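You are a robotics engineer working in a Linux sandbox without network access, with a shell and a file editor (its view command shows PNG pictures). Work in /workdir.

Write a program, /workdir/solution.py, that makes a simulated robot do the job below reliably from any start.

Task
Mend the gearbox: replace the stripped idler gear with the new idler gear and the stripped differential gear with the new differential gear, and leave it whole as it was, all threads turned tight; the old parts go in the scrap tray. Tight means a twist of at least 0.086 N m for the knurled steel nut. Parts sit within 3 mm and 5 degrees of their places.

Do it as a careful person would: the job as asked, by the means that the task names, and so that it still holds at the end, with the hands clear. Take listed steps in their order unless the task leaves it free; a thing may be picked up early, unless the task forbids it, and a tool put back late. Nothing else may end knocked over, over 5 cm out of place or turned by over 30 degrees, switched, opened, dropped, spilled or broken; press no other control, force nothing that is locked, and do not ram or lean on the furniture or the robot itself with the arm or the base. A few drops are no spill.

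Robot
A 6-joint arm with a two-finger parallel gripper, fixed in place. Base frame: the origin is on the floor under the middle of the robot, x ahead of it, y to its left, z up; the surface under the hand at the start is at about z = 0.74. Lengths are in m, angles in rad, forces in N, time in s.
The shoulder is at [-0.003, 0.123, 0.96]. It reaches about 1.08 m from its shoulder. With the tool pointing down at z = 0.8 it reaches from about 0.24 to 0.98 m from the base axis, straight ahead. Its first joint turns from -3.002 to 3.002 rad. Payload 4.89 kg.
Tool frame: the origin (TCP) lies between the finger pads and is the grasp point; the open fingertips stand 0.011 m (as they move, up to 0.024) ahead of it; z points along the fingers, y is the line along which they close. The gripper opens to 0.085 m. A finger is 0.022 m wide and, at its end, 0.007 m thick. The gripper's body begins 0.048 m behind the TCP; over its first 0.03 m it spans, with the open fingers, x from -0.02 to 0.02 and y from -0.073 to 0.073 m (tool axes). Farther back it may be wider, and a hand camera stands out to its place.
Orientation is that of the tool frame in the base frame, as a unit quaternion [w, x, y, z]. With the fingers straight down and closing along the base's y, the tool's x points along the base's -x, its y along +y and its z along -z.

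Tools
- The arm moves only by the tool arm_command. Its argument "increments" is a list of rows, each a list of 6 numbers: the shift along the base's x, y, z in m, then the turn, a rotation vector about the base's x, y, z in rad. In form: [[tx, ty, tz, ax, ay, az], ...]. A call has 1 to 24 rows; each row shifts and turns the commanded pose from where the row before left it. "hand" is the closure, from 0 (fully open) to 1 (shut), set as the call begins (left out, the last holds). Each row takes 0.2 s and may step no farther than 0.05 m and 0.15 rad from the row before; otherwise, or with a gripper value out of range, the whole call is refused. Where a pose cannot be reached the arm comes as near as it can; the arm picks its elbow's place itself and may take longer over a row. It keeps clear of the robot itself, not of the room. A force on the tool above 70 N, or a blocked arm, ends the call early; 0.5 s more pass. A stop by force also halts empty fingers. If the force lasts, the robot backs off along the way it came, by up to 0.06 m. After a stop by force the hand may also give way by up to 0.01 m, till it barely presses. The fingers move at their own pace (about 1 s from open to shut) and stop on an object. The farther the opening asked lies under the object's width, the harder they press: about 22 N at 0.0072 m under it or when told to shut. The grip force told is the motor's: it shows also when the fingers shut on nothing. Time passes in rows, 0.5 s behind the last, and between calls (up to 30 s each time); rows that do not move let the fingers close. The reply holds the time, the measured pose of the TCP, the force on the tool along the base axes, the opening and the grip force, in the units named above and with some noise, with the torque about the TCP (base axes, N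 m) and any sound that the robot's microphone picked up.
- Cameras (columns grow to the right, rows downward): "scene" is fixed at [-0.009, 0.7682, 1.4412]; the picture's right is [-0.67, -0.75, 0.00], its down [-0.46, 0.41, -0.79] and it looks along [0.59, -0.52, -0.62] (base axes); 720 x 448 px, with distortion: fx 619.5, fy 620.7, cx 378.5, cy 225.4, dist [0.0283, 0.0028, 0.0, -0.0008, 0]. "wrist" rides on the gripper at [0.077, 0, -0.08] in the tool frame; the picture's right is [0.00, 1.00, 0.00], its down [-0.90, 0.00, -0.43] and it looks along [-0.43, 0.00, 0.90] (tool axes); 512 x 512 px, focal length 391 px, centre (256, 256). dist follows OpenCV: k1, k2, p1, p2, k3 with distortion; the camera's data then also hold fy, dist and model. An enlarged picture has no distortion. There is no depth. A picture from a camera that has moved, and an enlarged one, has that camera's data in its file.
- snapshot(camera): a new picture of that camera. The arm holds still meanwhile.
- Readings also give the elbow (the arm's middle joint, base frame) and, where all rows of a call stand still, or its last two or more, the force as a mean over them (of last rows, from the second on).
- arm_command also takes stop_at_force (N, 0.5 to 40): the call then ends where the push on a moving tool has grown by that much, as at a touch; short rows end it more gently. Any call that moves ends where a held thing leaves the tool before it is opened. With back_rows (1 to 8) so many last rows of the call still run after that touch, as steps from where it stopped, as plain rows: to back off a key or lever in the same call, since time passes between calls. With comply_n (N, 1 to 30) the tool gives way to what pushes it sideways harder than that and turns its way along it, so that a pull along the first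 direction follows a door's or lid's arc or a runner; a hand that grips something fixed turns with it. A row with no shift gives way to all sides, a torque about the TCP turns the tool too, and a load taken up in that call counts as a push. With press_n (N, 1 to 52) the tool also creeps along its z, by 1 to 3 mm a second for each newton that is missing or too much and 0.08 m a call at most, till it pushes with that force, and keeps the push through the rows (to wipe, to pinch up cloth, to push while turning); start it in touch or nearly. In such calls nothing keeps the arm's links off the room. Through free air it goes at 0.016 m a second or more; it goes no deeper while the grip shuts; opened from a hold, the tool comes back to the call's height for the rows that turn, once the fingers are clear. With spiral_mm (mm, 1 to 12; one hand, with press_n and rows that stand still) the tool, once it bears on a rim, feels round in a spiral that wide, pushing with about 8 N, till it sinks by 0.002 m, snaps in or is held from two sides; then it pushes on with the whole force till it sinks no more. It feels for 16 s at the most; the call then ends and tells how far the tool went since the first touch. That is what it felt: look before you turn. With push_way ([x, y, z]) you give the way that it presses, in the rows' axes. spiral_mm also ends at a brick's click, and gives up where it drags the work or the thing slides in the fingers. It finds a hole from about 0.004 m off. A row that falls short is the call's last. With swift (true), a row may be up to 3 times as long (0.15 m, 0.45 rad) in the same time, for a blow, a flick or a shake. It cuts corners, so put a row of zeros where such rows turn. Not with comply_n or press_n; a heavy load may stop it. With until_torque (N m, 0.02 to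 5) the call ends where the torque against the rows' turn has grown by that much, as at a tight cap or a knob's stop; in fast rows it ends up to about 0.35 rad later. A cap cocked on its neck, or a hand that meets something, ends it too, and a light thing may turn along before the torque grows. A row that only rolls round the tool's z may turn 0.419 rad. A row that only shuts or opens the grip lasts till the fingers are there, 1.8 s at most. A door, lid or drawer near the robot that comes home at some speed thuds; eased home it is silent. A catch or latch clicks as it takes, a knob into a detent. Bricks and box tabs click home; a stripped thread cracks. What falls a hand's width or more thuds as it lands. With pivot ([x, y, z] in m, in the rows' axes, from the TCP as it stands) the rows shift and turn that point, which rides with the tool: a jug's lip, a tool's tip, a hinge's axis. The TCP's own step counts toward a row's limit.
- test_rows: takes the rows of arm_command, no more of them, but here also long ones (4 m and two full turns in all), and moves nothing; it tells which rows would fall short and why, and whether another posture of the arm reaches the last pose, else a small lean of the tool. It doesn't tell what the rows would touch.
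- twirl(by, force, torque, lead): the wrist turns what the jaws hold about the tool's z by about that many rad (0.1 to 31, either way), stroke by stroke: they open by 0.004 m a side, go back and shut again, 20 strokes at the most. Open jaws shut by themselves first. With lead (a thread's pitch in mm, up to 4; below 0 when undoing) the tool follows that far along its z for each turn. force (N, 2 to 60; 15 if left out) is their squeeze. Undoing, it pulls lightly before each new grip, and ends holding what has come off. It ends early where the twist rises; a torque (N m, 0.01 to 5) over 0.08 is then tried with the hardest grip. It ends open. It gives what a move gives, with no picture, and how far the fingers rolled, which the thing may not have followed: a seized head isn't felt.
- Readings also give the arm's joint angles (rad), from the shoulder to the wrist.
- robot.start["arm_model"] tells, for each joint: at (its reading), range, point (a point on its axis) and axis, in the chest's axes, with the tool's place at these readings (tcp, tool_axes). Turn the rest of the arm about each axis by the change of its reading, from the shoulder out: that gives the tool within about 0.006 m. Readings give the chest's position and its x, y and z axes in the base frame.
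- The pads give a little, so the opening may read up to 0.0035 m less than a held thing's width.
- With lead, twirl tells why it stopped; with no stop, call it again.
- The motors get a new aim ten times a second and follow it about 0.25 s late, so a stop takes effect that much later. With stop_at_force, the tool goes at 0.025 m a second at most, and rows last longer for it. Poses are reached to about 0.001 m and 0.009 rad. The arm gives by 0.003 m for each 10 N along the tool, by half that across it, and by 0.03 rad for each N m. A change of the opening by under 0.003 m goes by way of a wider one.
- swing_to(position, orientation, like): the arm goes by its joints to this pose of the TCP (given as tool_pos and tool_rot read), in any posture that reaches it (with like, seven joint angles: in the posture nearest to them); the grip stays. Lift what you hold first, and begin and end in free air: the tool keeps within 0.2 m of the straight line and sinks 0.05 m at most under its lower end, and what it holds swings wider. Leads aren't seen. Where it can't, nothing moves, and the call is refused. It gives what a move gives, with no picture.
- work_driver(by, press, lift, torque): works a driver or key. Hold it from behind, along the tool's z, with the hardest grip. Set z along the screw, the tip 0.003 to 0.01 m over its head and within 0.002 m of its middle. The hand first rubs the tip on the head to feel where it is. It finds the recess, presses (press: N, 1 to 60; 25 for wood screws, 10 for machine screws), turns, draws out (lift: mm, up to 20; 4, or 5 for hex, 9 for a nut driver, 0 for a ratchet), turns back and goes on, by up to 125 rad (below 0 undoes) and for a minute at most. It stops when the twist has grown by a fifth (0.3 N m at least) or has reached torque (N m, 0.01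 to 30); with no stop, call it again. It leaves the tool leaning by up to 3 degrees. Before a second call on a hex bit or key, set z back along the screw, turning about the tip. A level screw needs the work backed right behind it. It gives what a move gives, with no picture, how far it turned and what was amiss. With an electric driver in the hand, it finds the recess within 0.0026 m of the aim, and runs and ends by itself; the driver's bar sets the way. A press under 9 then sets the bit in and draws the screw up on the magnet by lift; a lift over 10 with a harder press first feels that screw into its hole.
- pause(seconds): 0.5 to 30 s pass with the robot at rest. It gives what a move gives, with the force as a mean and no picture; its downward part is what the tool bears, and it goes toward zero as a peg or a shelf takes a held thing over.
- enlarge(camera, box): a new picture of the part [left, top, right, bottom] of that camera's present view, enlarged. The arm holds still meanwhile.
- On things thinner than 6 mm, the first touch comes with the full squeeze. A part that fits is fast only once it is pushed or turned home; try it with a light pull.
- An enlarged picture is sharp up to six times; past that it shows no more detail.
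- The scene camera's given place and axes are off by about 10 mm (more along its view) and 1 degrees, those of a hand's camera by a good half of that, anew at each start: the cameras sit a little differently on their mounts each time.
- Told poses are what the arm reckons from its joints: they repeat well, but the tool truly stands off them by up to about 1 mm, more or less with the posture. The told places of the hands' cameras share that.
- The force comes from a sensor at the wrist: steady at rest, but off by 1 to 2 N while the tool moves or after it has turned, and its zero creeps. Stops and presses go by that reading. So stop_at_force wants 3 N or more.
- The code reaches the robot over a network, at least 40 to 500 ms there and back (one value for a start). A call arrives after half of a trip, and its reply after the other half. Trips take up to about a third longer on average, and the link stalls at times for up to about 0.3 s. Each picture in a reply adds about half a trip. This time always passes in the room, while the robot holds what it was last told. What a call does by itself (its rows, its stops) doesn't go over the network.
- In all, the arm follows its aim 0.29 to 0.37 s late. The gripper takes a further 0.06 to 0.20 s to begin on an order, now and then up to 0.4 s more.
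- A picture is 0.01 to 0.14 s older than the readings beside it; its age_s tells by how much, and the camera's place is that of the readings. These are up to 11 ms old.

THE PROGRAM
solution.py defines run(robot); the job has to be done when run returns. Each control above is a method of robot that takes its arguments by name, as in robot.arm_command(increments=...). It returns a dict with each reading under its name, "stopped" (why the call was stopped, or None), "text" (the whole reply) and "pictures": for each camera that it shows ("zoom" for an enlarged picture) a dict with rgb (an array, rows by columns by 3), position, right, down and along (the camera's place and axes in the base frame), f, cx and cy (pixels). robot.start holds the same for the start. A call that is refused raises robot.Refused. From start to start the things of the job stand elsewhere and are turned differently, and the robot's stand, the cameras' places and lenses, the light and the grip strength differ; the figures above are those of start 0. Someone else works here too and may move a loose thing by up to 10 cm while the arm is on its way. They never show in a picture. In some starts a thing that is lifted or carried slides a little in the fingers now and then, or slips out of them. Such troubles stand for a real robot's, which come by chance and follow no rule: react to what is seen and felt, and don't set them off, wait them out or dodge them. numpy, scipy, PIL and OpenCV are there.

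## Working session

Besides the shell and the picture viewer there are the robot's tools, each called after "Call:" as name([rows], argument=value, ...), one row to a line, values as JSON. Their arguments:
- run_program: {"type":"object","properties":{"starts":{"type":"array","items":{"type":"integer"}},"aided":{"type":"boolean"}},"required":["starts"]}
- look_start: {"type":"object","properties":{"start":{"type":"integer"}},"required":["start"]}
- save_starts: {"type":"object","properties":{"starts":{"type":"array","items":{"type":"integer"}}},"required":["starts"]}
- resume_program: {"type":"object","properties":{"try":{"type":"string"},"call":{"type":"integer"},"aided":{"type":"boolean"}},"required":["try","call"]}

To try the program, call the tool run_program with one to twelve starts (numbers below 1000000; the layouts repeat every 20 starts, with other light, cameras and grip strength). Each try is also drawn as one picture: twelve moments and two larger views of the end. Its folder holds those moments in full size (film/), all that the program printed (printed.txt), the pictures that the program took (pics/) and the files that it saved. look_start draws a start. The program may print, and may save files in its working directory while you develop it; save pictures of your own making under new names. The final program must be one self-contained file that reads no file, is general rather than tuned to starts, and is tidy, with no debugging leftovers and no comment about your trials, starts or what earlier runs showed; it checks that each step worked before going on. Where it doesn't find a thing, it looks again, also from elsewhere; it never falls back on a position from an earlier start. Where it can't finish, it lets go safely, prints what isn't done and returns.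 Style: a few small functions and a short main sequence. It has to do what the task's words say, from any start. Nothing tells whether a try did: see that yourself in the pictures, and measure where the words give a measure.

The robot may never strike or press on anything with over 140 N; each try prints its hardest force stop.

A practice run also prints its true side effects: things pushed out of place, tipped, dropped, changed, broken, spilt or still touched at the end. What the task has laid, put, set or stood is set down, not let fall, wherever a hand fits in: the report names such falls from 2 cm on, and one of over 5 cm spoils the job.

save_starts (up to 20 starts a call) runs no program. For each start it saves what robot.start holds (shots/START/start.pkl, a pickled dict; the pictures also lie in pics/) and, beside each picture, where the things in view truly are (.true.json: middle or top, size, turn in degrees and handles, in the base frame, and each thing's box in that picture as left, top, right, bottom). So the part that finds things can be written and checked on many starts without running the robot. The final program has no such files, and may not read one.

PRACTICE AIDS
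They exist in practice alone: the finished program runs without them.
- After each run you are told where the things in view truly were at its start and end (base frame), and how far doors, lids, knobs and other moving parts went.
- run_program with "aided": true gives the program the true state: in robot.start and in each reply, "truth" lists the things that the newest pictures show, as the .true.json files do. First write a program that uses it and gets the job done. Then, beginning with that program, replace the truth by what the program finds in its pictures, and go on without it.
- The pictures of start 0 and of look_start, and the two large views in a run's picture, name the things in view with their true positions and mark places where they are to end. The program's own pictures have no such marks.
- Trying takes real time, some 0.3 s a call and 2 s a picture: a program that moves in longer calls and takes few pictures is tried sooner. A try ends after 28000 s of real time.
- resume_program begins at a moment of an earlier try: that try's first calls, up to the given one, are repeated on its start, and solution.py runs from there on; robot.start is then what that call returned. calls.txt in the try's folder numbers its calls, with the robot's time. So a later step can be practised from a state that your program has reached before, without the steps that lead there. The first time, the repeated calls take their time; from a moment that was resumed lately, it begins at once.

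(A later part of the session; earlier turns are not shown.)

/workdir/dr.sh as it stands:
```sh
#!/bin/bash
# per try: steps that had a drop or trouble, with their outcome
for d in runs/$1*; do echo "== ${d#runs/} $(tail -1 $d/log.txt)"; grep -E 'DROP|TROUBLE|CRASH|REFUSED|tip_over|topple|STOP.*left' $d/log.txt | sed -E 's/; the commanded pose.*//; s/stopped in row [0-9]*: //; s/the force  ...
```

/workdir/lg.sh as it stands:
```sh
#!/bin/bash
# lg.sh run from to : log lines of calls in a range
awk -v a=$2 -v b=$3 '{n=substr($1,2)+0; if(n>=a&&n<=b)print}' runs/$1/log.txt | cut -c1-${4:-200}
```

Call:
run_program(starts=[32,33,34,35,36,37,38,39,40,41,42,43])

```text
start 32: the program ran to its end; ended at 1296 s after 705 calls; force stops 0; side effects: none; picture: runs/025_start32/film.png
truly, at the start (base frame, m): idler gear middle [0.665, -0.151, 0.756], turned -23.0 degrees; differential gear middle [0.713, -0.026, 0.763], turned 136.0 degrees; gearbox cover middle [0.644, 0.119, 0.772], turned -90.0 degrees; spur gear middle [0.644, 0.157, 0.8], turned -90.0 degrees; knurled steel nut middle [0.644, 0.053, 0.787], turned -90.0 degrees; knurled steel nut middle [0.644, 0.157, 0.811], turned -90.0 degrees; stripped differential gear middle [0.644, 0.095, 0.777], turned -90.0 degrees; scrap top [0.704, 0.331, 0.753], turned -90.0 degrees; scrap tray middle [0.704, 0.331, 0.76], turned -90.0 degrees
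truly, at the end (base frame, m): differential gear middle [0.642, 0.095, 0.777], turned 133.0 degrees; gearbox cover middle [0.642, 0.119, 0.772], turned -90.0 degrees; spur gear middle [0.642, 0.157, 0.8], turned -88.0 degrees; knurled steel nut middle [0.642, 0.185, 0.787], turned 112.0 degrees; knurled steel nut middle [0.642, 0.053, 0.787], turned 115.0 degrees; knurled steel nut middle [0.642, 0.157, 0.811], turned 128.0 degrees; stripped idler gear middle [0.7, 0.36, 0.76], turned -85.0 degrees; stripped differential gear middle [0.699, 0.31, 0.767], turned -87.0 degrees; scrap top [0.703, 0.331, 0.753], turned -90.0 degrees; gearbox case middle [0.642, 0.121, 0.782], turned -90.0 degrees; gearbox board middle [0.668, 0.116, 0.747], turned -90.0 degrees; scrap tray middle [0.703, 0.331, 0.76], turned -90.0 degrees; gearbox leaflet middle [0.961, 0.247, 0.873], turned -89.0 degrees
The gearbox is mended.

start 33: the program ran to its end; ended at 1464 s after 752 calls; force stops 0; side effects: none; picture: runs/025_start33/film.png
truly, at the start (base frame, m): idler gear middle [0.209, -0.722, 0.756], turned -97.0 degrees; differential gear middle [0.048, -0.627, 0.763], turned 112.0 degrees; gearbox cover middle [0.319, -0.644, 0.772], turned 180.0 degrees; spur gear middle [0.357, -0.644, 0.8], turned -180.0 degrees; knurled steel nut middle [0.385, -0.644, 0.787], turned 180.0 degrees; knurled steel nut middle [0.253, -0.644, 0.787], turned 180.0 degrees; knurled steel nut middle [0.357, -0.644, 0.811], turned 180.0 degrees; stripped differential gear middle [0.295, -0.644, 0.777], turned -180.0 degrees; scrap top [0.531, -0.704, 0.753], turned -180.0 degrees
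truly, at the end (base frame, m): differential gear middle [0.295, -0.643, 0.777], turned 115.0 degrees; gearbox cover middle [0.32, -0.644, 0.772], turned 180.0 degrees; spur gear middle [0.357, -0.643, 0.8], turned -178.0 degrees; knurled steel nut middle [0.385, -0.643, 0.787], turned 9.0 degrees; knurled steel nut middle [0.253, -0.643, 0.787], turned 5.0 degrees; knurled steel nut middle [0.357, -0.643, 0.811], turned 28.0 degrees; stripped idler gear middle [0.561, -0.701, 0.76], turned -175.0 degrees; stripped differential gear middle [0.512, -0.7, 0.767], turned -177.0 degrees; scrap top [0.531, -0.704, 0.753], turned 180.0 degrees; gearbox case middle [0.321, -0.643, 0.782], turned 180.0 degrees; gearbox board middle [0.316, -0.669, 0.747], turned 180.0 degrees; scrap tray middle [0.531, -0.704, 0.76], turned 180.0 degrees; gearbox leaflet middle [0.352, -0.948, 0.873], turned -171.0 degrees
The gearbox is mended.

start 34: the program ran to its end; ended at 1364 s after 710 calls; force stops 0; side effects: none; picture: runs/025_start34/film.png
truly, at the start (base frame, m): idler gear middle [0.521, 0.018, 0.756], turned 39.0 degrees; differential gear middle [0.661, 0.063, 0.763], turned -11.0 degrees; gearbox cover middle [0.594, 0.269, 0.772], turned -90.0 degrees; spur gear middle [0.594, 0.307, 0.8], turned -90.0 degrees; knurled steel nut middle [0.594, 0.335, 0.787], turned -90.0 degrees; knurled steel nut middle [0.594, 0.203, 0.787], turned -90.0 degrees; knurled steel nut middle [0.594, 0.307, 0.811], turned -90.0 degrees; stripped differential gear middle [0.594, 0.245, 0.777], turned -90.0 degrees; scrap top [0.654, 0.481, 0.753], turned -90.0 degrees; gearbox case middle [0.594, 0.271, 0.782], turned -90.0 degrees; scrap tray middle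 [0.654, 0.481, 0.76], turned -90.0 degrees; gearbox board middle [0.619, 0.266, 0.747], turned -90.0 degrees
truly, at the end (base frame, m): differential gear middle [0.592, 0.245, 0.777], turned -18.0 degrees; gearbox cover middle [0.592, 0.269, 0.772], turned -90.0 degrees; spur gear middle [0.592, 0.306, 0.8], turned -88.0 degrees; knurled steel nut middle [0.592, 0.334, 0.787], turned 122.0 degrees; knurled steel nut middle [0.592, 0.202, 0.787], turned 100.0 degrees; knurled steel nut middle [0.592, 0.306, 0.811], turned 115.0 degrees; stripped idler gear middle [0.65, 0.509, 0.76], turned -85.0 degrees; stripped differential gear middle [0.649, 0.46, 0.767], turned -87.0 degrees; scrap top [0.653, 0.481, 0.753], turned -90.0 degrees; gearbox case middle [0.592, 0.27, 0.782], turned -90.0 degrees; gearbox board middle [0.618, 0.266, 0.747], turned -90.0 degrees; scrap tray middle [0.653, 0.481, 0.76], turned -90.0 degrees; gearbox leaflet middle [0.906, 0.364, 0.873], turned -92.0 degrees
The gearbox is mended.

start 35: the program ran to its end; ended at 1508 s after 714 calls; force stops 0; side effects: none; picture: runs/025_start35/film.png
truly, at the start (base frame, m): idler gear middle [0.372, 0.554, 0.756], turned 131.0 degrees; differential gear middle [0.055, 0.585, 0.754], turned 42.0 degrees; gearbox cover middle [0.159, 0.681, 0.772], turned -45.0 degrees; spur gear middle [0.132, 0.708, 0.8], turned -45.0 degrees; knurled steel nut middle [0.112, 0.728, 0.787], turned -45.0 degrees; knurled steel nut middle [0.206, 0.634, 0.787], turned -45.0 degrees; knurled steel nut middle [0.132, 0.708, 0.811], turned -45.0 degrees; stripped differential gear middle [0.176, 0.664, 0.777], turned -45.0 degrees; scrap top [0.052, 0.873, 0.753], turned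 -45.0 degrees
truly, at the end (base frame, m): differential gear middle [0.175, 0.665, 0.777], turned 34.0 degrees; gearbox cover middle [0.158, 0.681, 0.772], turned -45.0 degrees; spur gear middle [0.131, 0.708, 0.8], turned -43.0 degrees; knurled steel nut middle [0.111, 0.728, 0.787], turned 150.0 degrees; knurled steel nut middle [0.205, 0.634, 0.787], turned 132.0 degrees; knurled steel nut middle [0.131, 0.708, 0.811], turned 150.0 degrees; stripped idler gear middle [0.029, 0.892, 0.76], turned -40.0 degrees; stripped differential gear middle [0.064, 0.857, 0.767], turned -42.0 degrees; scrap top [0.051, 0.874, 0.753], turned -45.0 degrees; gearbox case middle [0.157, 0.683, 0.782], turned -45.0 degrees; gearbox board middle [0.178, 0.697, 0.747], turned -45.0 degrees; scrap tray middle [0.051, 0.874, 0.76], turned -45.0 degrees; gearbox leaflet middle [0.391, 0.883, 0.873], turned -31.0 degrees
The gearbox is mended.

start 36: the program ran to its end; ended at 1447 s after 703 calls; force stops 0; side effects: none; picture: runs/025_start36/film.png
truly, at the start (base frame, m): idler gear middle [0.354, 0.445, 0.756], turned -1.0 degrees; differential gear middle [0.35, 0.592, 0.763], turned 42.0 degrees; gearbox cover middle [0.23, 0.681, 0.772], turned -45.0 degrees; spur gear middle [0.203, 0.708, 0.8], turned -45.0 degrees; knurled steel nut middle [0.183, 0.728, 0.787], turned -45.0 degrees; knurled steel nut middle [0.276, 0.634, 0.787], turned -45.0 degrees; knurled steel nut middle [0.203, 0.708, 0.811], turned -45.0 degrees; stripped differential gear middle [0.247, 0.664, 0.777], turned -45.0 degrees; scrap top [0.122, 0.873, 0.753], turned -45.0 degrees; gearbox case middle [0.228, 0.682, 0.782], turned -45.0 degrees; gearbox board middle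 [0.25, 0.696, 0.747], turned -45.0 degrees
truly, at the end (base frame, m): differential gear middle [0.248, 0.665, 0.777], turned 34.0 degrees; gearbox cover middle [0.231, 0.682, 0.772], turned -45.0 degrees; spur gear middle [0.204, 0.709, 0.8], turned -43.0 degrees; knurled steel nut middle [0.184, 0.729, 0.787], turned 158.0 degrees; knurled steel nut middle [0.277, 0.635, 0.787], turned 119.0 degrees; knurled steel nut middle [0.204, 0.709, 0.811], turned 150.0 degrees; stripped idler gear middle [0.102, 0.893, 0.76], turned -40.0 degrees; stripped differential gear middle [0.136, 0.859, 0.767], turned -42.0 degrees; scrap top [0.123, 0.874, 0.753], turned -45.0 degrees; gearbox case middle [0.229, 0.683, 0.782], turned -45.0 degrees; gearbox board middle [0.25, 0.697, 0.747], turned -45.0 degrees; scrap tray middle [0.123, 0.874, 0.76], turned -45.0 degrees; gearbox leaflet middle [0.453, 0.895, 0.873], turned -38.0 degrees
The gearbox is mended.

start 37: the program ran to its end; ended at 1400 s after 705 calls; force stops 0; side effects: none; picture: runs/025_start37/film.png
truly, at the start (base frame, m): idler gear middle [0.559, 0.147, 0.756], turned 110.0 degrees; differential gear middle [0.421, 0.241, 0.754], turned -92.0 degrees; gearbox cover middle [0.544, 0.269, 0.772], turned -90.0 degrees; spur gear middle [0.544, 0.307, 0.8], turned -90.0 degrees; knurled steel nut middle [0.544, 0.335, 0.787], turned -90.0 degrees; knurled steel nut middle [0.544, 0.203, 0.787], turned -90.0 degrees; knurled steel nut middle [0.544, 0.307, 0.811], turned -90.0 degrees; stripped differential gear middle [0.544, 0.245, 0.777], turned -90.0 degrees; scrap top [0.604, 0.481, 0.753], turned -90.0 degrees; scrap tray middle [0.604, 0.481, 0.76], turned -90.0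 degrees; gearbox case middle [0.544, 0.271, 0.782], turned -90.0 degrees
truly, at the end (base frame, m): differential gear middle [0.543, 0.246, 0.777], turned -97.0 degrees; gearbox cover middle [0.544, 0.27, 0.772], turned -90.0 degrees; spur gear middle [0.544, 0.308, 0.8], turned -88.0 degrees; knurled steel nut middle [0.544, 0.336, 0.787], turned 113.0 degrees; knurled steel nut middle [0.544, 0.204, 0.787], turned 87.0 degrees; knurled steel nut middle [0.544, 0.308, 0.811], turned 114.0 degrees; stripped idler gear middle [0.601, 0.511, 0.76], turned -85.0 degrees; stripped differential gear middle [0.601, 0.459, 0.767], turned -87.0 degrees; scrap top [0.604, 0.482, 0.753], turned -90.0 degrees; gearbox case middle [0.544, 0.272, 0.782], turned -90.0 degrees; gearbox board middle [0.569, 0.267, 0.747], turned -90.0 degrees; scrap tray middle [0.604, 0.482, 0.76], turned -90.0 degrees; gearbox leaflet middle [0.817, 0.272, 0.873], turned -85.0 degrees
The gearbox is mended.

start 38: the program ran to its end; ended at 1476 s after 777 calls; force stops 0; side effects: none; picture: runs/025_start38/film.png
truly, at the start (base frame, m): idler gear middle [0.447, -0.569, 0.756], turned 72.0 degrees; differential gear middle [0.251, -0.548, 0.762], turned 147.0 degrees; gearbox cover middle [0.369, -0.644, 0.772], turned 180.0 degrees; spur gear middle [0.407, -0.644, 0.8], turned -180.0 degrees; knurled steel nut middle [0.435, -0.644, 0.787], turned 180.0 degrees; knurled steel nut middle [0.303, -0.644, 0.787], turned 180.0 degrees; knurled steel nut middle [0.407, -0.644, 0.811], turned 180.0 degrees; stripped differential gear middle [0.345, -0.644, 0.777], turned -180.0 degrees; scrap top [0.581, -0.704, 0.753], turned -180.0 degrees
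truly, at the end (base frame, m): differential gear middle [0.346, -0.644, 0.777], turned 144.0 degrees; gearbox cover middle [0.37, -0.644, 0.772], turned -180.0 degrees; spur gear middle [0.408, -0.643, 0.8], turned -177.0 degrees; knurled steel nut middle [0.436, -0.643, 0.787], turned 38.0 degrees; knurled steel nut middle [0.304, -0.643, 0.787], turned 10.0 degrees; knurled steel nut middle [0.408, -0.643, 0.811], turned 27.0 degrees; stripped idler gear middle [0.612, -0.702, 0.76], turned -175.0 degrees; stripped differential gear middle [0.561, -0.7, 0.767], turned -177.0 degrees; scrap top [0.582, -0.704, 0.753], turned 180.0 degrees; gearbox case middle [0.372, -0.643, 0.782], turned 180.0 degrees; gearbox board middle [0.367, -0.669, 0.747], turned 180.0 degrees; scrap tray middle [0.582, -0.704, 0.76], turned 180.0 degrees; gearbox leaflet middle [0.389, -0.948, 0.873], turned 166.0 degrees
The gearbox is mended.

start 39: the program ran to its end; ended at 1328 s after 739 calls; force stops 0; side effects: none; picture: runs/025_start39/film.png
truly, at the start (base frame, m): idler gear middle [0.387, -0.665, 0.756], turned -78.0 degrees; differential gear middle [0.035, -0.648, 0.763], turned -49.0 degrees; gearbox cover middle [0.269, -0.594, 0.772], turned 180.0 degrees; spur gear middle [0.307, -0.594, 0.8], turned -180.0 degrees; knurled steel nut middle [0.335, -0.594, 0.787], turned 180.0 degrees; knurled steel nut middle [0.203, -0.594, 0.787], turned 180.0 degrees; knurled steel nut middle [0.307, -0.594, 0.811], turned 180.0 degrees; stripped differential gear middle [0.245, -0.594, 0.777], turned -180.0 degrees; scrap top [0.481, -0.654, 0.753], turned -180.0 degrees; gearbox case middle [0.271, -0.594, 0.782], turned 180.0 degrees; gearbox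 board middle [0.266, -0.619, 0.747], turned -180.0 degrees
truly, at the end (base frame, m): differential gear middle [0.246, -0.595, 0.777], turned -50.0 degrees; gearbox cover middle [0.271, -0.595, 0.772], turned -180.0 degrees; spur gear middle [0.309, -0.595, 0.8], turned -178.0 degrees; knurled steel nut middle [0.336, -0.595, 0.787], turned 30.0 degrees; knurled steel nut middle [0.204, -0.595, 0.787], turned 23.0 degrees; knurled steel nut middle [0.308, -0.595, 0.811], turned 34.0 degrees; stripped idler gear middle [0.51, -0.652, 0.76], turned -175.0 degrees; stripped differential gear middle [0.462, -0.653, 0.767], turned -178.0 degrees; scrap top [0.482, -0.655, 0.753], turned 180.0 degrees; gearbox case middle [0.272, -0.595, 0.782], turned 180.0 degrees; gearbox board middle [0.267, -0.62, 0.747], turned 180.0 degrees; scrap tray middle [0.482, -0.655, 0.76], turned 180.0 degrees; gearbox leaflet middle [0.367, -0.891, 0.873], turned -169.0 degrees
The gearbox is mended.

start 40: the program ran to its end; ended at 1517 s after 755 calls; force stops 0; side effects: none; picture: runs/025_start40/film.png
truly, at the start (base frame, m): idler gear middle [0.468, 0.348, 0.756], turned -77.0 degrees; gearbox cover middle [0.544, 0.319, 0.772], turned -90.0 degrees; spur gear middle [0.544, 0.357, 0.8], turned -90.0 degrees; knurled steel nut middle [0.544, 0.385, 0.787], turned -90.0 degrees; knurled steel nut middle [0.544, 0.253, 0.787], turned -90.0 degrees; knurled steel nut middle [0.544, 0.357, 0.811], turned -90.0 degrees; stripped differential gear middle [0.544, 0.295, 0.777], turned -90.0 degrees; scrap top [0.604, 0.531, 0.753], turned -90.0 degrees
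truly, at the end (base frame, m): differential gear middle [0.544, 0.295, 0.777], turned -19.0 degrees; gearbox cover middle [0.544, 0.319, 0.772], turned -90.0 degrees; spur gear middle [0.544, 0.357, 0.8], turned -87.0 degrees; knurled steel nut middle [0.544, 0.385, 0.787], turned 115.0 degrees; knurled steel nut middle [0.544, 0.253, 0.787], turned 89.0 degrees; knurled steel nut middle [0.544, 0.357, 0.811], turned 108.0 degrees; stripped idler gear middle [0.602, 0.56, 0.76], turned -85.0 degrees; stripped differential gear middle [0.602, 0.51, 0.767], turned -87.0 degrees; scrap top [0.604, 0.531, 0.753], turned -90.0 degrees; gearbox case middle [0.544, 0.321, 0.782], turned -90.0 degrees; gearbox board middle [0.569, 0.316, 0.747], turned -90.0 degrees; scrap tray middle [0.604, 0.531, 0.76], turned -90.0 degrees; gearbox leaflet middle [0.844, 0.315, 0.873], turned -81.0 degrees
The gearbox is mended.

start 41: the program ran to its end; ended at 1424 s after 710 calls; force stops 0; side effects: none; picture: runs/025_start41/film.png
truly, at the start (base frame, m): idler gear middle [0.393, 0.278, 0.747], turned -156.0 degrees; differential gear middle [0.387, 0.136, 0.754], turned -177.0 degrees; gearbox cover middle [0.544, 0.269, 0.772], turned -90.0 degrees; spur gear middle [0.544, 0.307, 0.8], turned -90.0 degrees; knurled steel nut middle [0.544, 0.335, 0.787], turned -90.0 degrees; knurled steel nut middle [0.544, 0.203, 0.787], turned -90.0 degrees; knurled steel nut middle [0.544, 0.307, 0.811], turned -90.0 degrees; stripped differential gear middle [0.544, 0.245, 0.777], turned -90.0 degrees; scrap top [0.604, 0.481, 0.753], turned -90.0 degrees; gearbox case middle [0.544, 0.271, 0.782], turned -90.0 degrees; gearbox board middle [0.569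, 0.266, 0.747], turned -90.0 degrees; gearbox leaflet middle [0.804, 0.323, 0.873], turned -88.0 degrees
truly, at the end (base frame, m): differential gear middle [0.543, 0.246, 0.777], turned -177.0 degrees; gearbox cover middle [0.543, 0.27, 0.772], turned -90.0 degrees; spur gear middle [0.542, 0.308, 0.8], turned -88.0 degrees; knurled steel nut middle [0.543, 0.336, 0.787], turned 107.0 degrees; knurled steel nut middle [0.542, 0.204, 0.787], turned 102.0 degrees; knurled steel nut middle [0.542, 0.308, 0.811], turned 116.0 degrees; stripped idler gear middle [0.6, 0.511, 0.76], turned -85.0 degrees; stripped differential gear middle [0.6, 0.46, 0.767], turned -87.0 degrees; scrap top [0.603, 0.482, 0.753], turned -90.0 degrees; gearbox case middle [0.542, 0.272, 0.782], turned -90.0 degrees; gearbox board middle [0.568, 0.267, 0.747], turned -90.0 degrees; scrap tray middle [0.603, 0.482, 0.76], turned -90.0 degrees; gearbox leaflet middle [0.804, 0.323, 0.873], turned -88.0 degrees
The gearbox is mended.

start 42: the program ran to its end; ended at 1398 s after 711 calls; force stops 0; side effects: none; picture: runs/025_start42/film.png
truly, at the start (base frame, m): idler gear middle [0.477, 0.253, 0.756], turned -30.0 degrees; differential gear middle [0.554, 0.048, 0.759], turned 65.0 degrees; gearbox cover middle [0.544, 0.369, 0.772], turned -90.0 degrees; spur gear middle [0.544, 0.407, 0.8], turned -90.0 degrees; knurled steel nut middle [0.544, 0.435, 0.787], turned -90.0 degrees; knurled steel nut middle [0.544, 0.303, 0.787], turned -90.0 degrees; knurled steel nut middle [0.544, 0.407, 0.811], turned -90.0 degrees; stripped differential gear middle [0.544, 0.345, 0.777], turned -90.0 degrees; scrap top [0.604, 0.581, 0.753], turned -90.0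 degrees
truly, at the end (base frame, m): differential gear middle [0.544, 0.344, 0.777], turned 62.0 degrees; gearbox cover middle [0.544, 0.369, 0.772], turned -90.0 degrees; spur gear middle [0.544, 0.407, 0.8], turned -87.0 degrees; knurled steel nut middle [0.544, 0.435, 0.787], turned 125.0 degrees; knurled steel nut middle [0.545, 0.303, 0.787], turned 92.0 degrees; knurled steel nut middle [0.544, 0.407, 0.811], turned 111.0 degrees; stripped idler gear middle [0.603, 0.611, 0.76], turned -85.0 degrees; stripped differential gear middle [0.601, 0.56, 0.767], turned -81.0 degrees; scrap top [0.604, 0.581, 0.753], turned -90.0 degrees; gearbox case middle [0.544, 0.371, 0.782], turned -90.0 degrees; gearbox board middle [0.569, 0.366, 0.747], turned -90.0 degrees; scrap tray middle [0.604, 0.581, 0.76], turned -90.0 degrees; gearbox leaflet middle [0.829, 0.473, 0.873], turned -89.0 degrees
The gearbox is mended.

start 43: the program ran to its end; ended at 1461 s after 779 calls; force stops 0; side effects: none; picture: runs/025_start43/film.png
truly, at the start (base frame, m): idler gear middle [0.298, -0.688, 0.756], turned 63.0 degrees; differential gear middle [0.054, -0.535, 0.76], turned -97.0 degrees; gearbox cover middle [0.369, -0.594, 0.772], turned 180.0 degrees; spur gear middle [0.407, -0.594, 0.8], turned -180.0 degrees; knurled steel nut middle [0.435, -0.594, 0.787], turned 180.0 degrees; knurled steel nut middle [0.303, -0.594, 0.787], turned 180.0 degrees; knurled steel nut middle [0.407, -0.594, 0.811], turned 180.0 degrees; stripped differential gear middle [0.345, -0.594, 0.777], turned -180.0 degrees; scrap top [0.581, -0.654, 0.753], turned -180.0 degrees; gearbox case middle [0.371, -0.594, 0.782], turned 180.0 degrees; gearbox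 board middle [0.366, -0.619, 0.747], turned -180.0 degrees
truly, at the end (base frame, m): differential gear middle [0.344, -0.594, 0.777], turned -101.0 degrees; gearbox cover middle [0.368, -0.593, 0.772], turned -180.0 degrees; spur gear middle [0.406, -0.593, 0.8], turned -178.0 degrees; knurled steel nut middle [0.434, -0.593, 0.787], turned 27.0 degrees; knurled steel nut middle [0.302, -0.593, 0.787], turned 11.0 degrees; knurled steel nut middle [0.406, -0.593, 0.811], turned 25.0 degrees; stripped idler gear middle [0.611, -0.651, 0.76], turned -175.0 degrees; stripped differential gear middle [0.561, -0.651, 0.767], turned -177.0 degrees; scrap top [0.581, -0.654, 0.753], turned 180.0 degrees; gearbox case middle [0.37, -0.593, 0.782], turned 180.0 degrees; gearbox board middle [0.366, -0.619, 0.747], turned 180.0 degrees; scrap tray middle [0.581, -0.654, 0.76], turned 180.0 degrees; gearbox leaflet middle [0.394, -0.914, 0.873], turned 166.0 degrees
The gearbox is mended.
```

```bash
cd /workdir && ./dr.sh 025 150; echo; for d in runs/025_start*; do echo "== $d"; grep -E "OFFSET (new idler|new diff|spur gear |cover )" $d/log.txt | tail -8 | awk 'NR%2==0' | cut -c1-110; done | head -70
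```

```text
== 025_start32 [705 1296] END 0 unreachable tests cpu 36
== 025_start33 [752 1464] END 0 unreachable tests cpu 68
[672 1253] TROUBLE the spur gear's nut is not in the hand
== 025_start34 [710 1364] END 0 unreachable tests cpu 33
== 025_start35 [714 1507] END 0 unreachable tests cpu 34
== 025_start36 [703 1447] END 0 unreachable tests cpu 37
== 025_start37 [705 1400] END 0 unreachable tests cpu 36
== 025_start38 [777 1476] END 0 unreachable tests cpu 40
[456 793] TROUBLE the cover does not lie right in the hand
== 025_start39 [739 1328] END 1 unreachable tests cpu 38
== 025_start40 [755 1517] END 0 unreachable tests cpu 79
[465 839] TROUBLE the cover's nut is not in the hand
== 025_start41 [710 1424] END 0 unreachable tests cpu 34
== 025_start42 [711 1398] END 0 unreachable tests cpu 35
== 025_start43 [779 1461] END 16 unreachable tests cpu 71
[342 630] TROUBLE the new idler gear is not in the hand

== runs/025_start32
[357 621]  OFFSET new idler gear (-0.1 -0.6 0.0 y-0.2 l0.0)
[391 667]  OFFSET new differential gear (0.3 0.0 0.0 y7.3 l0.0)
[426 718]  OFFSET cover (-0.3 -0.0 0.2 y-0.6 l0.0)
[631 1132]  OFFSET spur gear (0.3 0.2 -0.5 y0.1 l0.0)
== runs/025_start33
[369 673]  OFFSET new idler gear (0.1 0.2 0.3 y90.1 l0.0)
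[402 719]  OFFSET new differential gear (0.4 -0.2 0.5 y100.3 l0.0)
[437 773]  OFFSET cover (0.6 -0.2 -0.0 y-0.1 l0.0)
[653 1226]  OFFSET spur gear (-0.1 -0.3 -0.0 y0.0 l0.0)
== runs/025_start34
[359 652]  OFFSET new idler gear (0.2 0.3 0.0 y-0.1 l0.0)
[392 700]  OFFSET new differential gear (0.0 0.3 -0.3 y7.0 l0.0)
[427 750]  OFFSET cover (-0.8 0.3 -0.6 y-0.1 l0.0)
[638 1197]  OFFSET spur gear (-0.1 0.1 -0.2 y-0.1 l0.0)
== runs/025_start35
[361 727]  OFFSET new idler gear (0.1 0.3 -0.2 y-51.4 l0.0)
[395 780]  OFFSET new differential gear (0.2 0.2 0.0 y-43.2 l0.0)
[430 840]  OFFSET cover (-0.4 0.4 0.1 y0.3 l0.0)
[639 1318]  OFFSET spur gear (-0.1 -0.0 -0.5 y0.0 l0.0)
== runs/025_start36
[358 704]  OFFSET new idler gear (-0.4 -0.5 0.6 y-51.5 l0.0)
[391 755]  OFFSET new differential gear (-0.1 -0.5 0.1 y-50.6 l0.0)
[426 811]  OFFSET cover (0.0 -0.6 -0.2 y-0.1 l0.0)
[630 1263]  OFFSET spur gear (0.3 -0.4 0.0 y0.0 l0.0)
== runs/025_start37
[360 673]  OFFSET new idler gear (0.6 -0.3 0.3 y-12.8 l0.0)
[394 722]  OFFSET new differential gear (-0.4 -0.1 0.6 y0.0 l0.0)
[429 774]  OFFSET cover (0.1 0.1 -0.1 y-0.2 l0.0)
[636 1227]  OFFSET spur gear (0.5 0.2 -0.5 y-0.5 l0.0)
== runs/025_start38
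[407 719]  OFFSET new differential gear (-95.9 -99.5 -16.7 y93.5 l16.5)
[442 771]  OFFSET cover (99.0 -0.2 -14.4 y0.0 l0.0)
[500 860]  OFFSET cover (0.0 0.3 -0.1 y0.1 l0.0)
[705 1303]  OFFSET spur gear (-0.2 0.0 -0.2 y0.6 l0.0)
== runs/025_start39
[394 659]  OFFSET new idler gear (0.5 -0.1 0.1 y90.4 l0.0)
[427 702]  OFFSET new differential gear (-0.3 -0.4 0.3 y100.7 l0.0)
[462 750]  OFFSET cover (0.4 0.1 0.1 y0.3 l0.0)
[667 1164]  OFFSET spur gear (0.2 -0.1 -0.1 y-0.3 l0.0)
== runs/025_start40
[379 708]  OFFSET new idler gear (0.3 0.4 0.2 y77.4 l0.0)
[412 757]  OFFSET new differential gear (0.1 -0.2 0.8 y6.6 l0.0)
[447 811]  OFFSET cover (0.3 -0.7 -0.1 y0.1 l0.0)
[681 1338]  OFFSET spur gear (0.4 -0.3 0.1 y0.1 l0.0)
== runs/025_start41
[361 685]  OFFSET new idler gear (0.4 -0.4 0.2 y13.1 l0.0)
[394 735]  OFFSET new differential gear (0.2 -0.1 0.1 y-7.1 l0.0)
[429 790]  OFFSET cover (-0.1 -0.4 0.3 y0.0 l0.0)
[640 1250]  OFFSET spur gear (0.2 -0.3 -0.1 y0.1 l0.0)
== runs/025_start42
[361 678]  OFFSET new idler gear (-0.2 -0.2 0.4 y-0.0 l0.0)
[395 730]  OFFSET new differential gear (-0.3 -0.3 0.5 y7.7 l0.0)
[430 783]  OFFSET cover (-0.2 0.3 0.5 y0.0 l0.0)
[637 1219]  OFFSET spur gear (0.2 -0.1 -0.4 y0.0 l0.0)
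== runs/025_start43
[395 733]  OFFSET new differential gear (-44.8 -297.8 -17.4 y97.0 l15.3)
[460 805]  OFFSET new differential gear (0.3 0.3 0.3 y93.4 l0.0)
[495 858]  OFFSET cover (0.2 0.1 -0.3 y0.0 l0.0)
[705 1290]  OFFSET spur gear (0.0 0.1 0.0 y0.0 l0.0)
```

```bash
cd /workdir && for d in runs/025_start*; do echo "== $d"; grep -E "'torque'" $d/log.txt | grep -E "STOP" | sed -E "s/.*'torque': ([0-9.]+).*Tz ([-0-9.]+) gap ([0-9.]+) ([0-9.]+) STOP (.*)/\1 Tz \2 :: \5/" | cut -c1-220 | sort | uniq -c | sort -rn | head -8; done | head -70; cat runs/025_start32/printed.txt
```

```text
== runs/025_start32
      2 0.12 Tz 0.01 :: the twist at the wrist rose to the torque asked for fingers rolled: 0.0 | strokes: 2 | stopped: the twist at the wrist rose to the torque asked for
      1 0.18 Tz 0.01 :: the twist at the wrist rose to the torque asked for fingers rolled: 0.017 | strokes: 2 | stopped: the twist at the wrist rose to the torque asked for
      1 0.18 Tz 0.01 :: the twist at the wrist rose to the torque asked for fingers rolled: 0.0 | strokes: 2 | stopped: the twist at the wrist rose to the torque asked for
      1 0.18 Tz 0.0 :: the twist at the wrist rose to the torque asked for fingers rolled: 0.209 | strokes: 2 | stopped: the twist at the wrist rose to the torque asked for
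      1 0.12 Tz 0.0 :: the twist at the wrist rose to the torque asked for fingers rolled: 0.122 | strokes: 2 | stopped: the twist at the wrist rose to the torque asked for
== runs/025_start33
      2 0.18 Tz -0.03 :: the twist at the wrist rose to the torque asked for fingers rolled: 0.0 | strokes: 2 | stopped: the twist at the wrist rose to the torque asked for
      1 0.18 Tz -0.01 :: the twist at the wrist rose to the torque asked for fingers rolled: 0.105 | strokes: 2 | stopped: the twist at the wrist rose to the torque asked for
      1 0.12 Tz -0.04 :: the twist at the wrist rose to the torque asked for fingers rolled: 0.0 | strokes: 2 | stopped: the twist at the wrist rose to the torque asked for
      1 0.12 Tz -0.03 :: the twist at the wrist rose to the torque asked for fingers rolled: 0.0 | strokes: 2 | stopped: the twist at the wrist rose to the torque asked for
      1 0.12 Tz -0.02 :: the twist at the wrist rose to the torque asked for fingers rolled: 0.0 | strokes: 2 | stopped: the twist at the wrist rose to the torque asked for
== runs/025_start34
      1 0.18 Tz 0.0 :: the twist at the wrist rose to the torque asked for fingers rolled: 0.384 | strokes: 2 | stopped: the twist at the wrist rose to the torque asked for
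      1 0.18 Tz -0.02 :: the twist at the wrist rose to the torque asked for fingers rolled: 0.244 | strokes: 2 | stopped: the twist at the wrist rose to the torque asked for
      1 0.18 Tz -0.01 :: the twist at the wrist rose to the torque asked for fingers rolled: 0.0 | strokes: 2 | stopped: the twist at the wrist rose to the torque asked for
      1 0.12 Tz 0.01 :: the twist at the wrist rose to the torque asked for fingers rolled: 0.244 | strokes: 2 | stopped: the twist at the wrist rose to the torque asked for
      1 0.12 Tz 0.0 :: the twist at the wrist rose to the torque asked for fingers rolled: 0.0 | strokes: 2 | stopped: the twist at the wrist rose to the torque asked for
      1 0.12 Tz -0.02 :: the twist at the wrist rose to the torque asked for fingers rolled: 0.0 | strokes: 2 | stopped: the twist at the wrist rose to the torque asked for
== runs/025_start35
      1 0.18 Tz 0.0 :: the twist at the wrist rose to the torque asked for fingers rolled: 0.14 | strokes: 2 | stopped: the twist at the wrist rose to the torque asked for
      1 0.18 Tz -0.03 :: the twist at the wrist rose to the torque asked for fingers rolled: 0.209 | strokes: 2 | stopped: the twist at the wrist rose to the torque asked for
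      1 0.12 Tz 0.0 :: the twist at the wrist rose to the torque asked for fingers rolled: 0.0 | strokes: 2 | stopped: the twist at the wrist rose to the torque asked for
      1 0.12 Tz -0.01 :: the twist at the wrist rose to the torque asked for fingers rolled: 0.227 | strokes: 2 | stopped: the twist at the wrist rose to the torque asked for
      1 0.12 Tz -0.01 :: the twist at the wrist rose to the torque asked for fingers rolled: 0.122 | strokes: 2 | stopped: the twist at the wrist rose to the torque asked for
== runs/025_start36
      1 0.18 Tz 0.01 :: the twist at the wrist rose to the torque asked for fingers rolled: 0.576 | strokes: 2 | stopped: the twist at the wrist rose to the torque asked for
      1 0.12 Tz 0.0 :: the twist at the wrist rose to the torque asked for fingers rolled: 0.576 | strokes: 2 | stopped: the twist at the wrist rose to the torque asked for
      1 0.12 Tz 0.0 :: the twist at the wrist rose to the torque asked for fingers rolled: 0.297 | strokes: 2 | stopped: the twist at the wrist rose to the torque asked for
      1 0.12 Tz 0.0 :: the twist at the wrist rose to the torque asked for fingers rolled: 0.122 | strokes: 2 | stopped: the twist at the wrist rose to the torque asked for
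== runs/025_start37
      1 0.12 Tz 0.03 :: the twist at the wrist rose to the torque asked for fingers rolled: 0.14 | strokes: 2 | stopped: the twist at the wrist rose to the torque asked for
      1 0.12 Tz 0.0 :: the twist at the wrist rose to the torque asked for fingers rolled: 0.576 | strokes: 2 | stopped: the twist at the wrist rose to the torque asked for
      1 0.12 Tz -0.04 :: the twist at the wrist rose to the torque asked for fingers rolled: 0.436 | strokes: 2 | stopped: the twist at the wrist rose to the torque asked for
== runs/025_start38
      1 0.18 Tz -0.02 :: the twist at the wrist rose to the torque asked for fingers rolled: 0.384 | strokes: 2 | stopped: the twist at the wrist rose to the torque asked for
      1 0.18 Tz -0.02 :: the twist at the wrist rose to the torque asked for fingers rolled: 0.14 | strokes: 2 | stopped: the twist at the wrist rose to the torque asked for
      1 0.18 Tz -0.01 :: the twist at the wrist rose to the torque asked for fingers rolled: 0.297 | strokes: 2 | stopped: the twist at the wrist rose to the torque asked for
      1 0.12 Tz 0.02 :: the twist at the wrist rose to the torque asked for fingers rolled: 0.14 | strokes: 2 | stopped: the twist at the wrist rose to the torque asked for
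      1 0.12 Tz 0.01 :: the twist at the wrist rose to the torque asked for fingers rolled: 0.017 | strokes: 2 | stopped: the twist at the wrist rose to the torque asked for
      1 0.12 Tz 0.0 :: the twist at the wrist rose to the torque asked for fingers rolled: 0.017 | strokes: 2 | stopped: the twist at the wrist rose to the torque asked for
== runs/025_start39
      2 0.12 Tz 0.0 :: the twist at the wrist rose to the torque asked for fingers rolled: 0.0 | strokes: 2 | stopped: the twist at the wrist rose to the torque asked for
      1 0.18 Tz 0.01 :: the twist at the wrist rose to the torque asked for fingers rolled: 0.0 | strokes: 2 | stopped: the twist at the wrist rose to the torque asked for
      1 0.18 Tz -0.03 :: the twist at the wrist rose to the torque asked for fingers rolled: 0.0 | strokes: 2 | stopped: the twist at the wrist rose to the torque asked for
      1 0.18 Tz -0.01 :: the twist at the wrist rose to the torque asked for fingers rolled: 0.0 | strokes: 2 | stopped: the twist at the wrist rose to the torque asked for
      1 0.12 Tz -0.01 :: the twist at the wrist rose to the torque asked for fingers rolled: 0.017 | strokes: 2 | stopped: the twist at the wrist rose to the torque asked for
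== runs/025_start40
      2 0.12 Tz -0.01 :: the twist at the wrist rose to the torque asked for fingers rolled: 0.017 | strokes: 2 | stopped: the twist at the wrist rose to the torque asked for
      1 0.18 Tz 0.0 :: the twist at the wrist rose to the torque asked for fingers rolled: 0.017 | strokes: 2 | stopped: the twist at the wrist rose to the torque asked for
      1 0.18 Tz -0.02 :: the twist at the wrist rose to the torque asked for fingers rolled: 0.297 | strokes: 2 | stopped: the twist at the wrist rose to the torque asked for
      1 0.18 Tz -0.02 :: the twist at the wrist rose to the torque asked for fingers rolled: 0.105 | strokes: 2 | stopped: the twist at the wrist rose to the torque asked for
      1 0.12 Tz 0.0 :: the twist at the wrist rose to the torque asked for fingers rolled: 0.017 | strokes: 2 | stopped: the twist at the wrist rose to the torque asked for
== runs/025_start41
      1 0.18 Tz 0.0 :: the twist at the wrist rose to the torque asked for fingers rolled: 0.122 | strokes: 2 | stopped: the twist at the wrist rose to the torque asked for
      1 0.18 Tz -0.01 :: the twist at the wrist rose to the torque asked for fingers rolled: 0.384 | strokes: 2 | stopped: the twist at the wrist rose to the torque asked for
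      1 0.18 Tz -0.01 :: the twist at the wrist rose to the torque asked for fingers rolled: 0.105 | strokes: 2 | stopped: the twist at the wrist rose to the torque asked for
      1 0.12 Tz 0.01 :: the twist at the wrist rose to the torque asked for fingers rolled: 0.0 | strokes: 2 | stopped: the twist at the wrist rose to the torque asked for
      1 0.12 Tz 0.0 :: the twist at the wrist rose to the torque asked for fingers rolled: 0.0 | strokes: 2 | stopped: the twist at the wrist rose to the torque asked for
      1 0.12 Tz -0.01 :: the twist at the wrist rose to the torque asked for fingers rolled: 0.122 | strokes: 2 | stopped: the twist at the wrist rose to the torque asked for
== runs/025_start42
      1 0.18 Tz 0.0 :: the twist at the wrist rose to the torque asked for fingers rolled: 0.087 | strokes: 2 | stopped: the twist at the wrist rose to the torque asked for
      1 0.18 Tz -0.02 :: the twist at the wrist rose to the torque asked for fingers rolled: 0.0 | strokes: 2 | stopped: the twist at the wrist rose to the torque asked for
      1 0.18 Tz -0.01 :: the twist at the wrist rose to the torque asked for fingers rolled: 0.0 | strokes: 2 | stopped: the twist at the wrist rose to the torque asked for
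      1 0.12 Tz 0.0 :: the twist at the wrist rose to the torque asked for fingers rolled: 0.0 | strokes: 2 | stopped: the twist at the wrist rose to the torque asked for
      1 0.12 Tz -0.03 :: the twist at the wrist rose to the torque asked for fingers rolled: 0.0 | strokes: 2 | stopped: the twist at the wrist rose to the torque asked for
      1 0.12 Tz -0.02 :: the twist at the wrist rose to the torque asked for fingers rolled: 0.0 | strokes: 2 | stopped: the twist at the wrist rose to the torque asked for
== runs/025_start43
      1 0.18 Tz 0.0 :: the twist at the wrist rose to the torque asked for fingers rolled: 0.401 | strokes: 2 | stopped: the twist at the wrist rose to the torque asked for
      1 0.18 Tz -0.03 :: the twist at the wrist rose to the torque asked for fingers rolled: 0.14 | strokes: 2 | stopped: the twist at the wrist rose to the torque asked for
The gearbox is mended.
```

View /workdir/runs/025_start38/film.png

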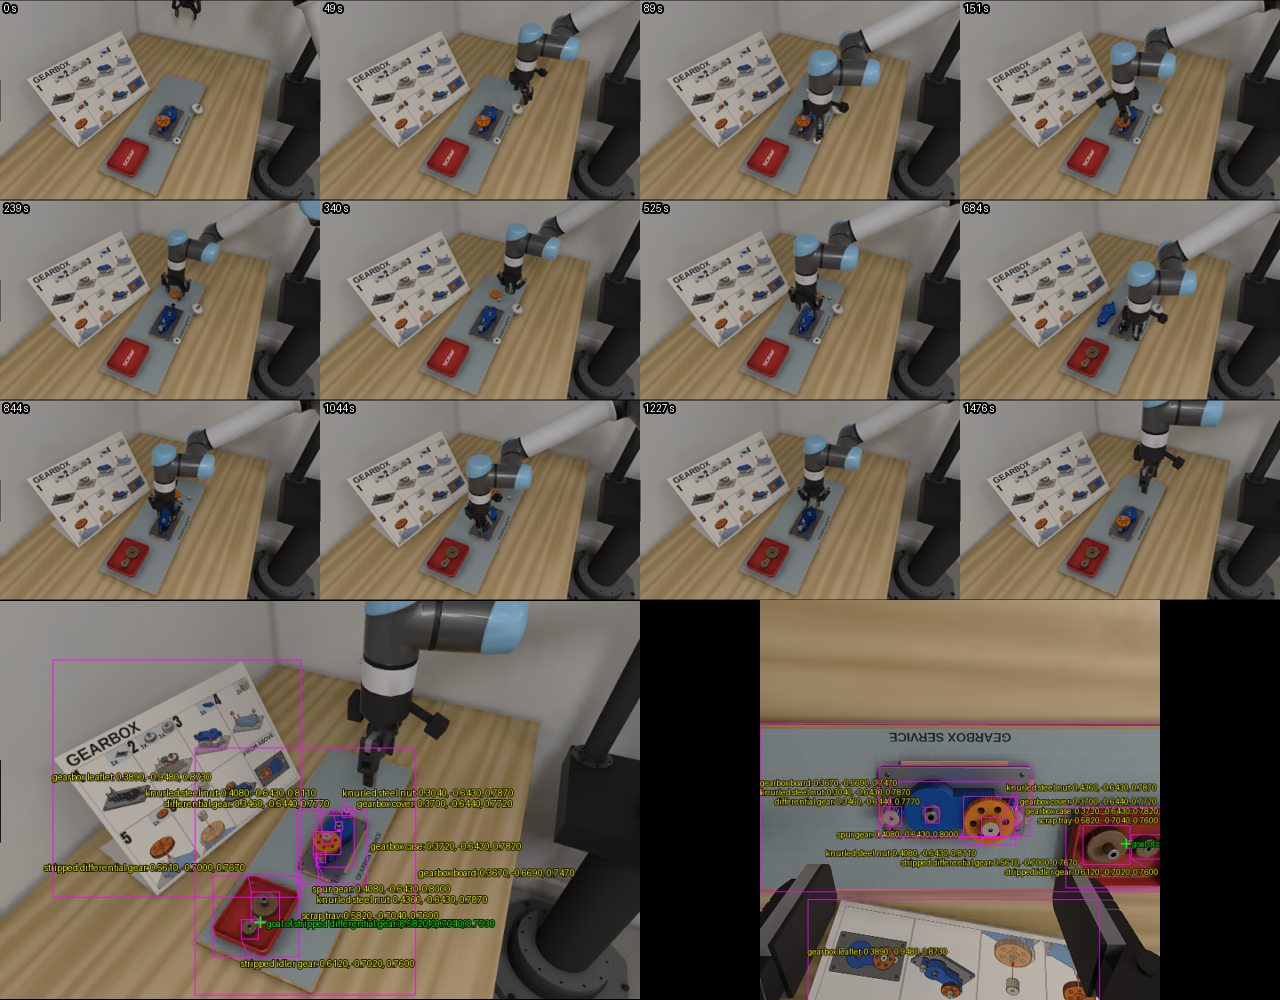

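```bash
cd /workdir && for d in runs/025_start*; do echo "${d#runs/} tight-stops: $(grep "'torque': 0.12" $d/log.txt | grep -c 'torque asked')  of $(grep -c "'torque': 0.12" $d/log.txt) strokes; firm-stops: $(grep "'torque': 0.18" $d/log.txt | grep -c 'torque asked') of $(grep -c "'torque': 0.18" $d/log.txt); sounds: $(grep -o -i -E 'sound[^|]*' $d/log.txt | sort | uniq -c | tr '\n' ';' | cut -c1-120)"; done; echo; ./lg.sh 025_start37 0 9999 260 | grep "'torque'" | sed -E 's/\([^)]*\) F \[[^]]*\]//' 
```

```text
025_start32 tight-stops: 3  of 3 strokes; firm-stops: 3 of 3; sounds: 
025_start33 tight-stops: 3  of 3 strokes; firm-stops: 3 of 3; sounds: 
025_start34 tight-stops: 3  of 3 strokes; firm-stops: 3 of 3; sounds: 
025_start35 tight-stops: 3  of 4 strokes; firm-stops: 2 of 3; sounds: 
025_start36 tight-stops: 3  of 3 strokes; firm-stops: 1 of 3; sounds: 
025_start37 tight-stops: 3  of 3 strokes; firm-stops: 0 of 3; sounds: 
025_start38 tight-stops: 3  of 4 strokes; firm-stops: 3 of 3; sounds: 
025_start39 tight-stops: 3  of 4 strokes; firm-stops: 3 of 3; sounds: 
025_start40 tight-stops: 3  of 3 strokes; firm-stops: 3 of 3; sounds: 
025_start41 tight-stops: 3  of 3 strokes; firm-stops: 3 of 3; sounds: 
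025_start42 tight-stops: 3  of 3 strokes; firm-stops: 3 of 3; sounds: 
025_start43 tight-stops: 3  of 3 strokes; firm-stops: 2 of 3; sounds: 

[522 974]   . 0 {'by': 0.9, 'force': 60, 'torque': 0.12, 'lead': 0.7}  Tz -0.04 gap 0.0276 0.1 STOP the twist at the wrist rose to the torque asked for fingers rolled: 0.436 | strokes: 2 | stopped: the twist at 
[524 992]   . 0 {'by': 0.9, 'force': 60, 'torque': 0.18, 'lead': 0.7}  Tz -0.02 gap 0.028 0.1  
[589 1145]   . 0 {'by': 0.9, 'force': 60, 'torque': 0.12, 'lead': 0.7}  Tz 0.0 gap 0.0276 0.1 STOP the twist at the wrist rose to the torque asked for fingers rolled: 0.576 | strokes: 2 | stopped: the twist at
[591 1164]   . 0 {'by': 0.9, 'force': 60, 'torque': 0.18, 'lead': 0.7}  Tz 0.0 gap 0.0273 0.2  
[692 1368]   . 0 {'by': 0.9, 'force': 60, 'torque': 0.12, 'lead': 0.7}  Tz 0.03 gap 0.0276 0.1 STOP the twist at the wrist rose to the torque asked for fingers rolled: 0.14 | strokes: 2 | stopped: the twist at th
[694 1386]   . 0 {'by': 0.9, 'force': 60, 'torque': 0.18, 'lead': 0.7}  Tz 0.0 gap 0.028 0.0  
```

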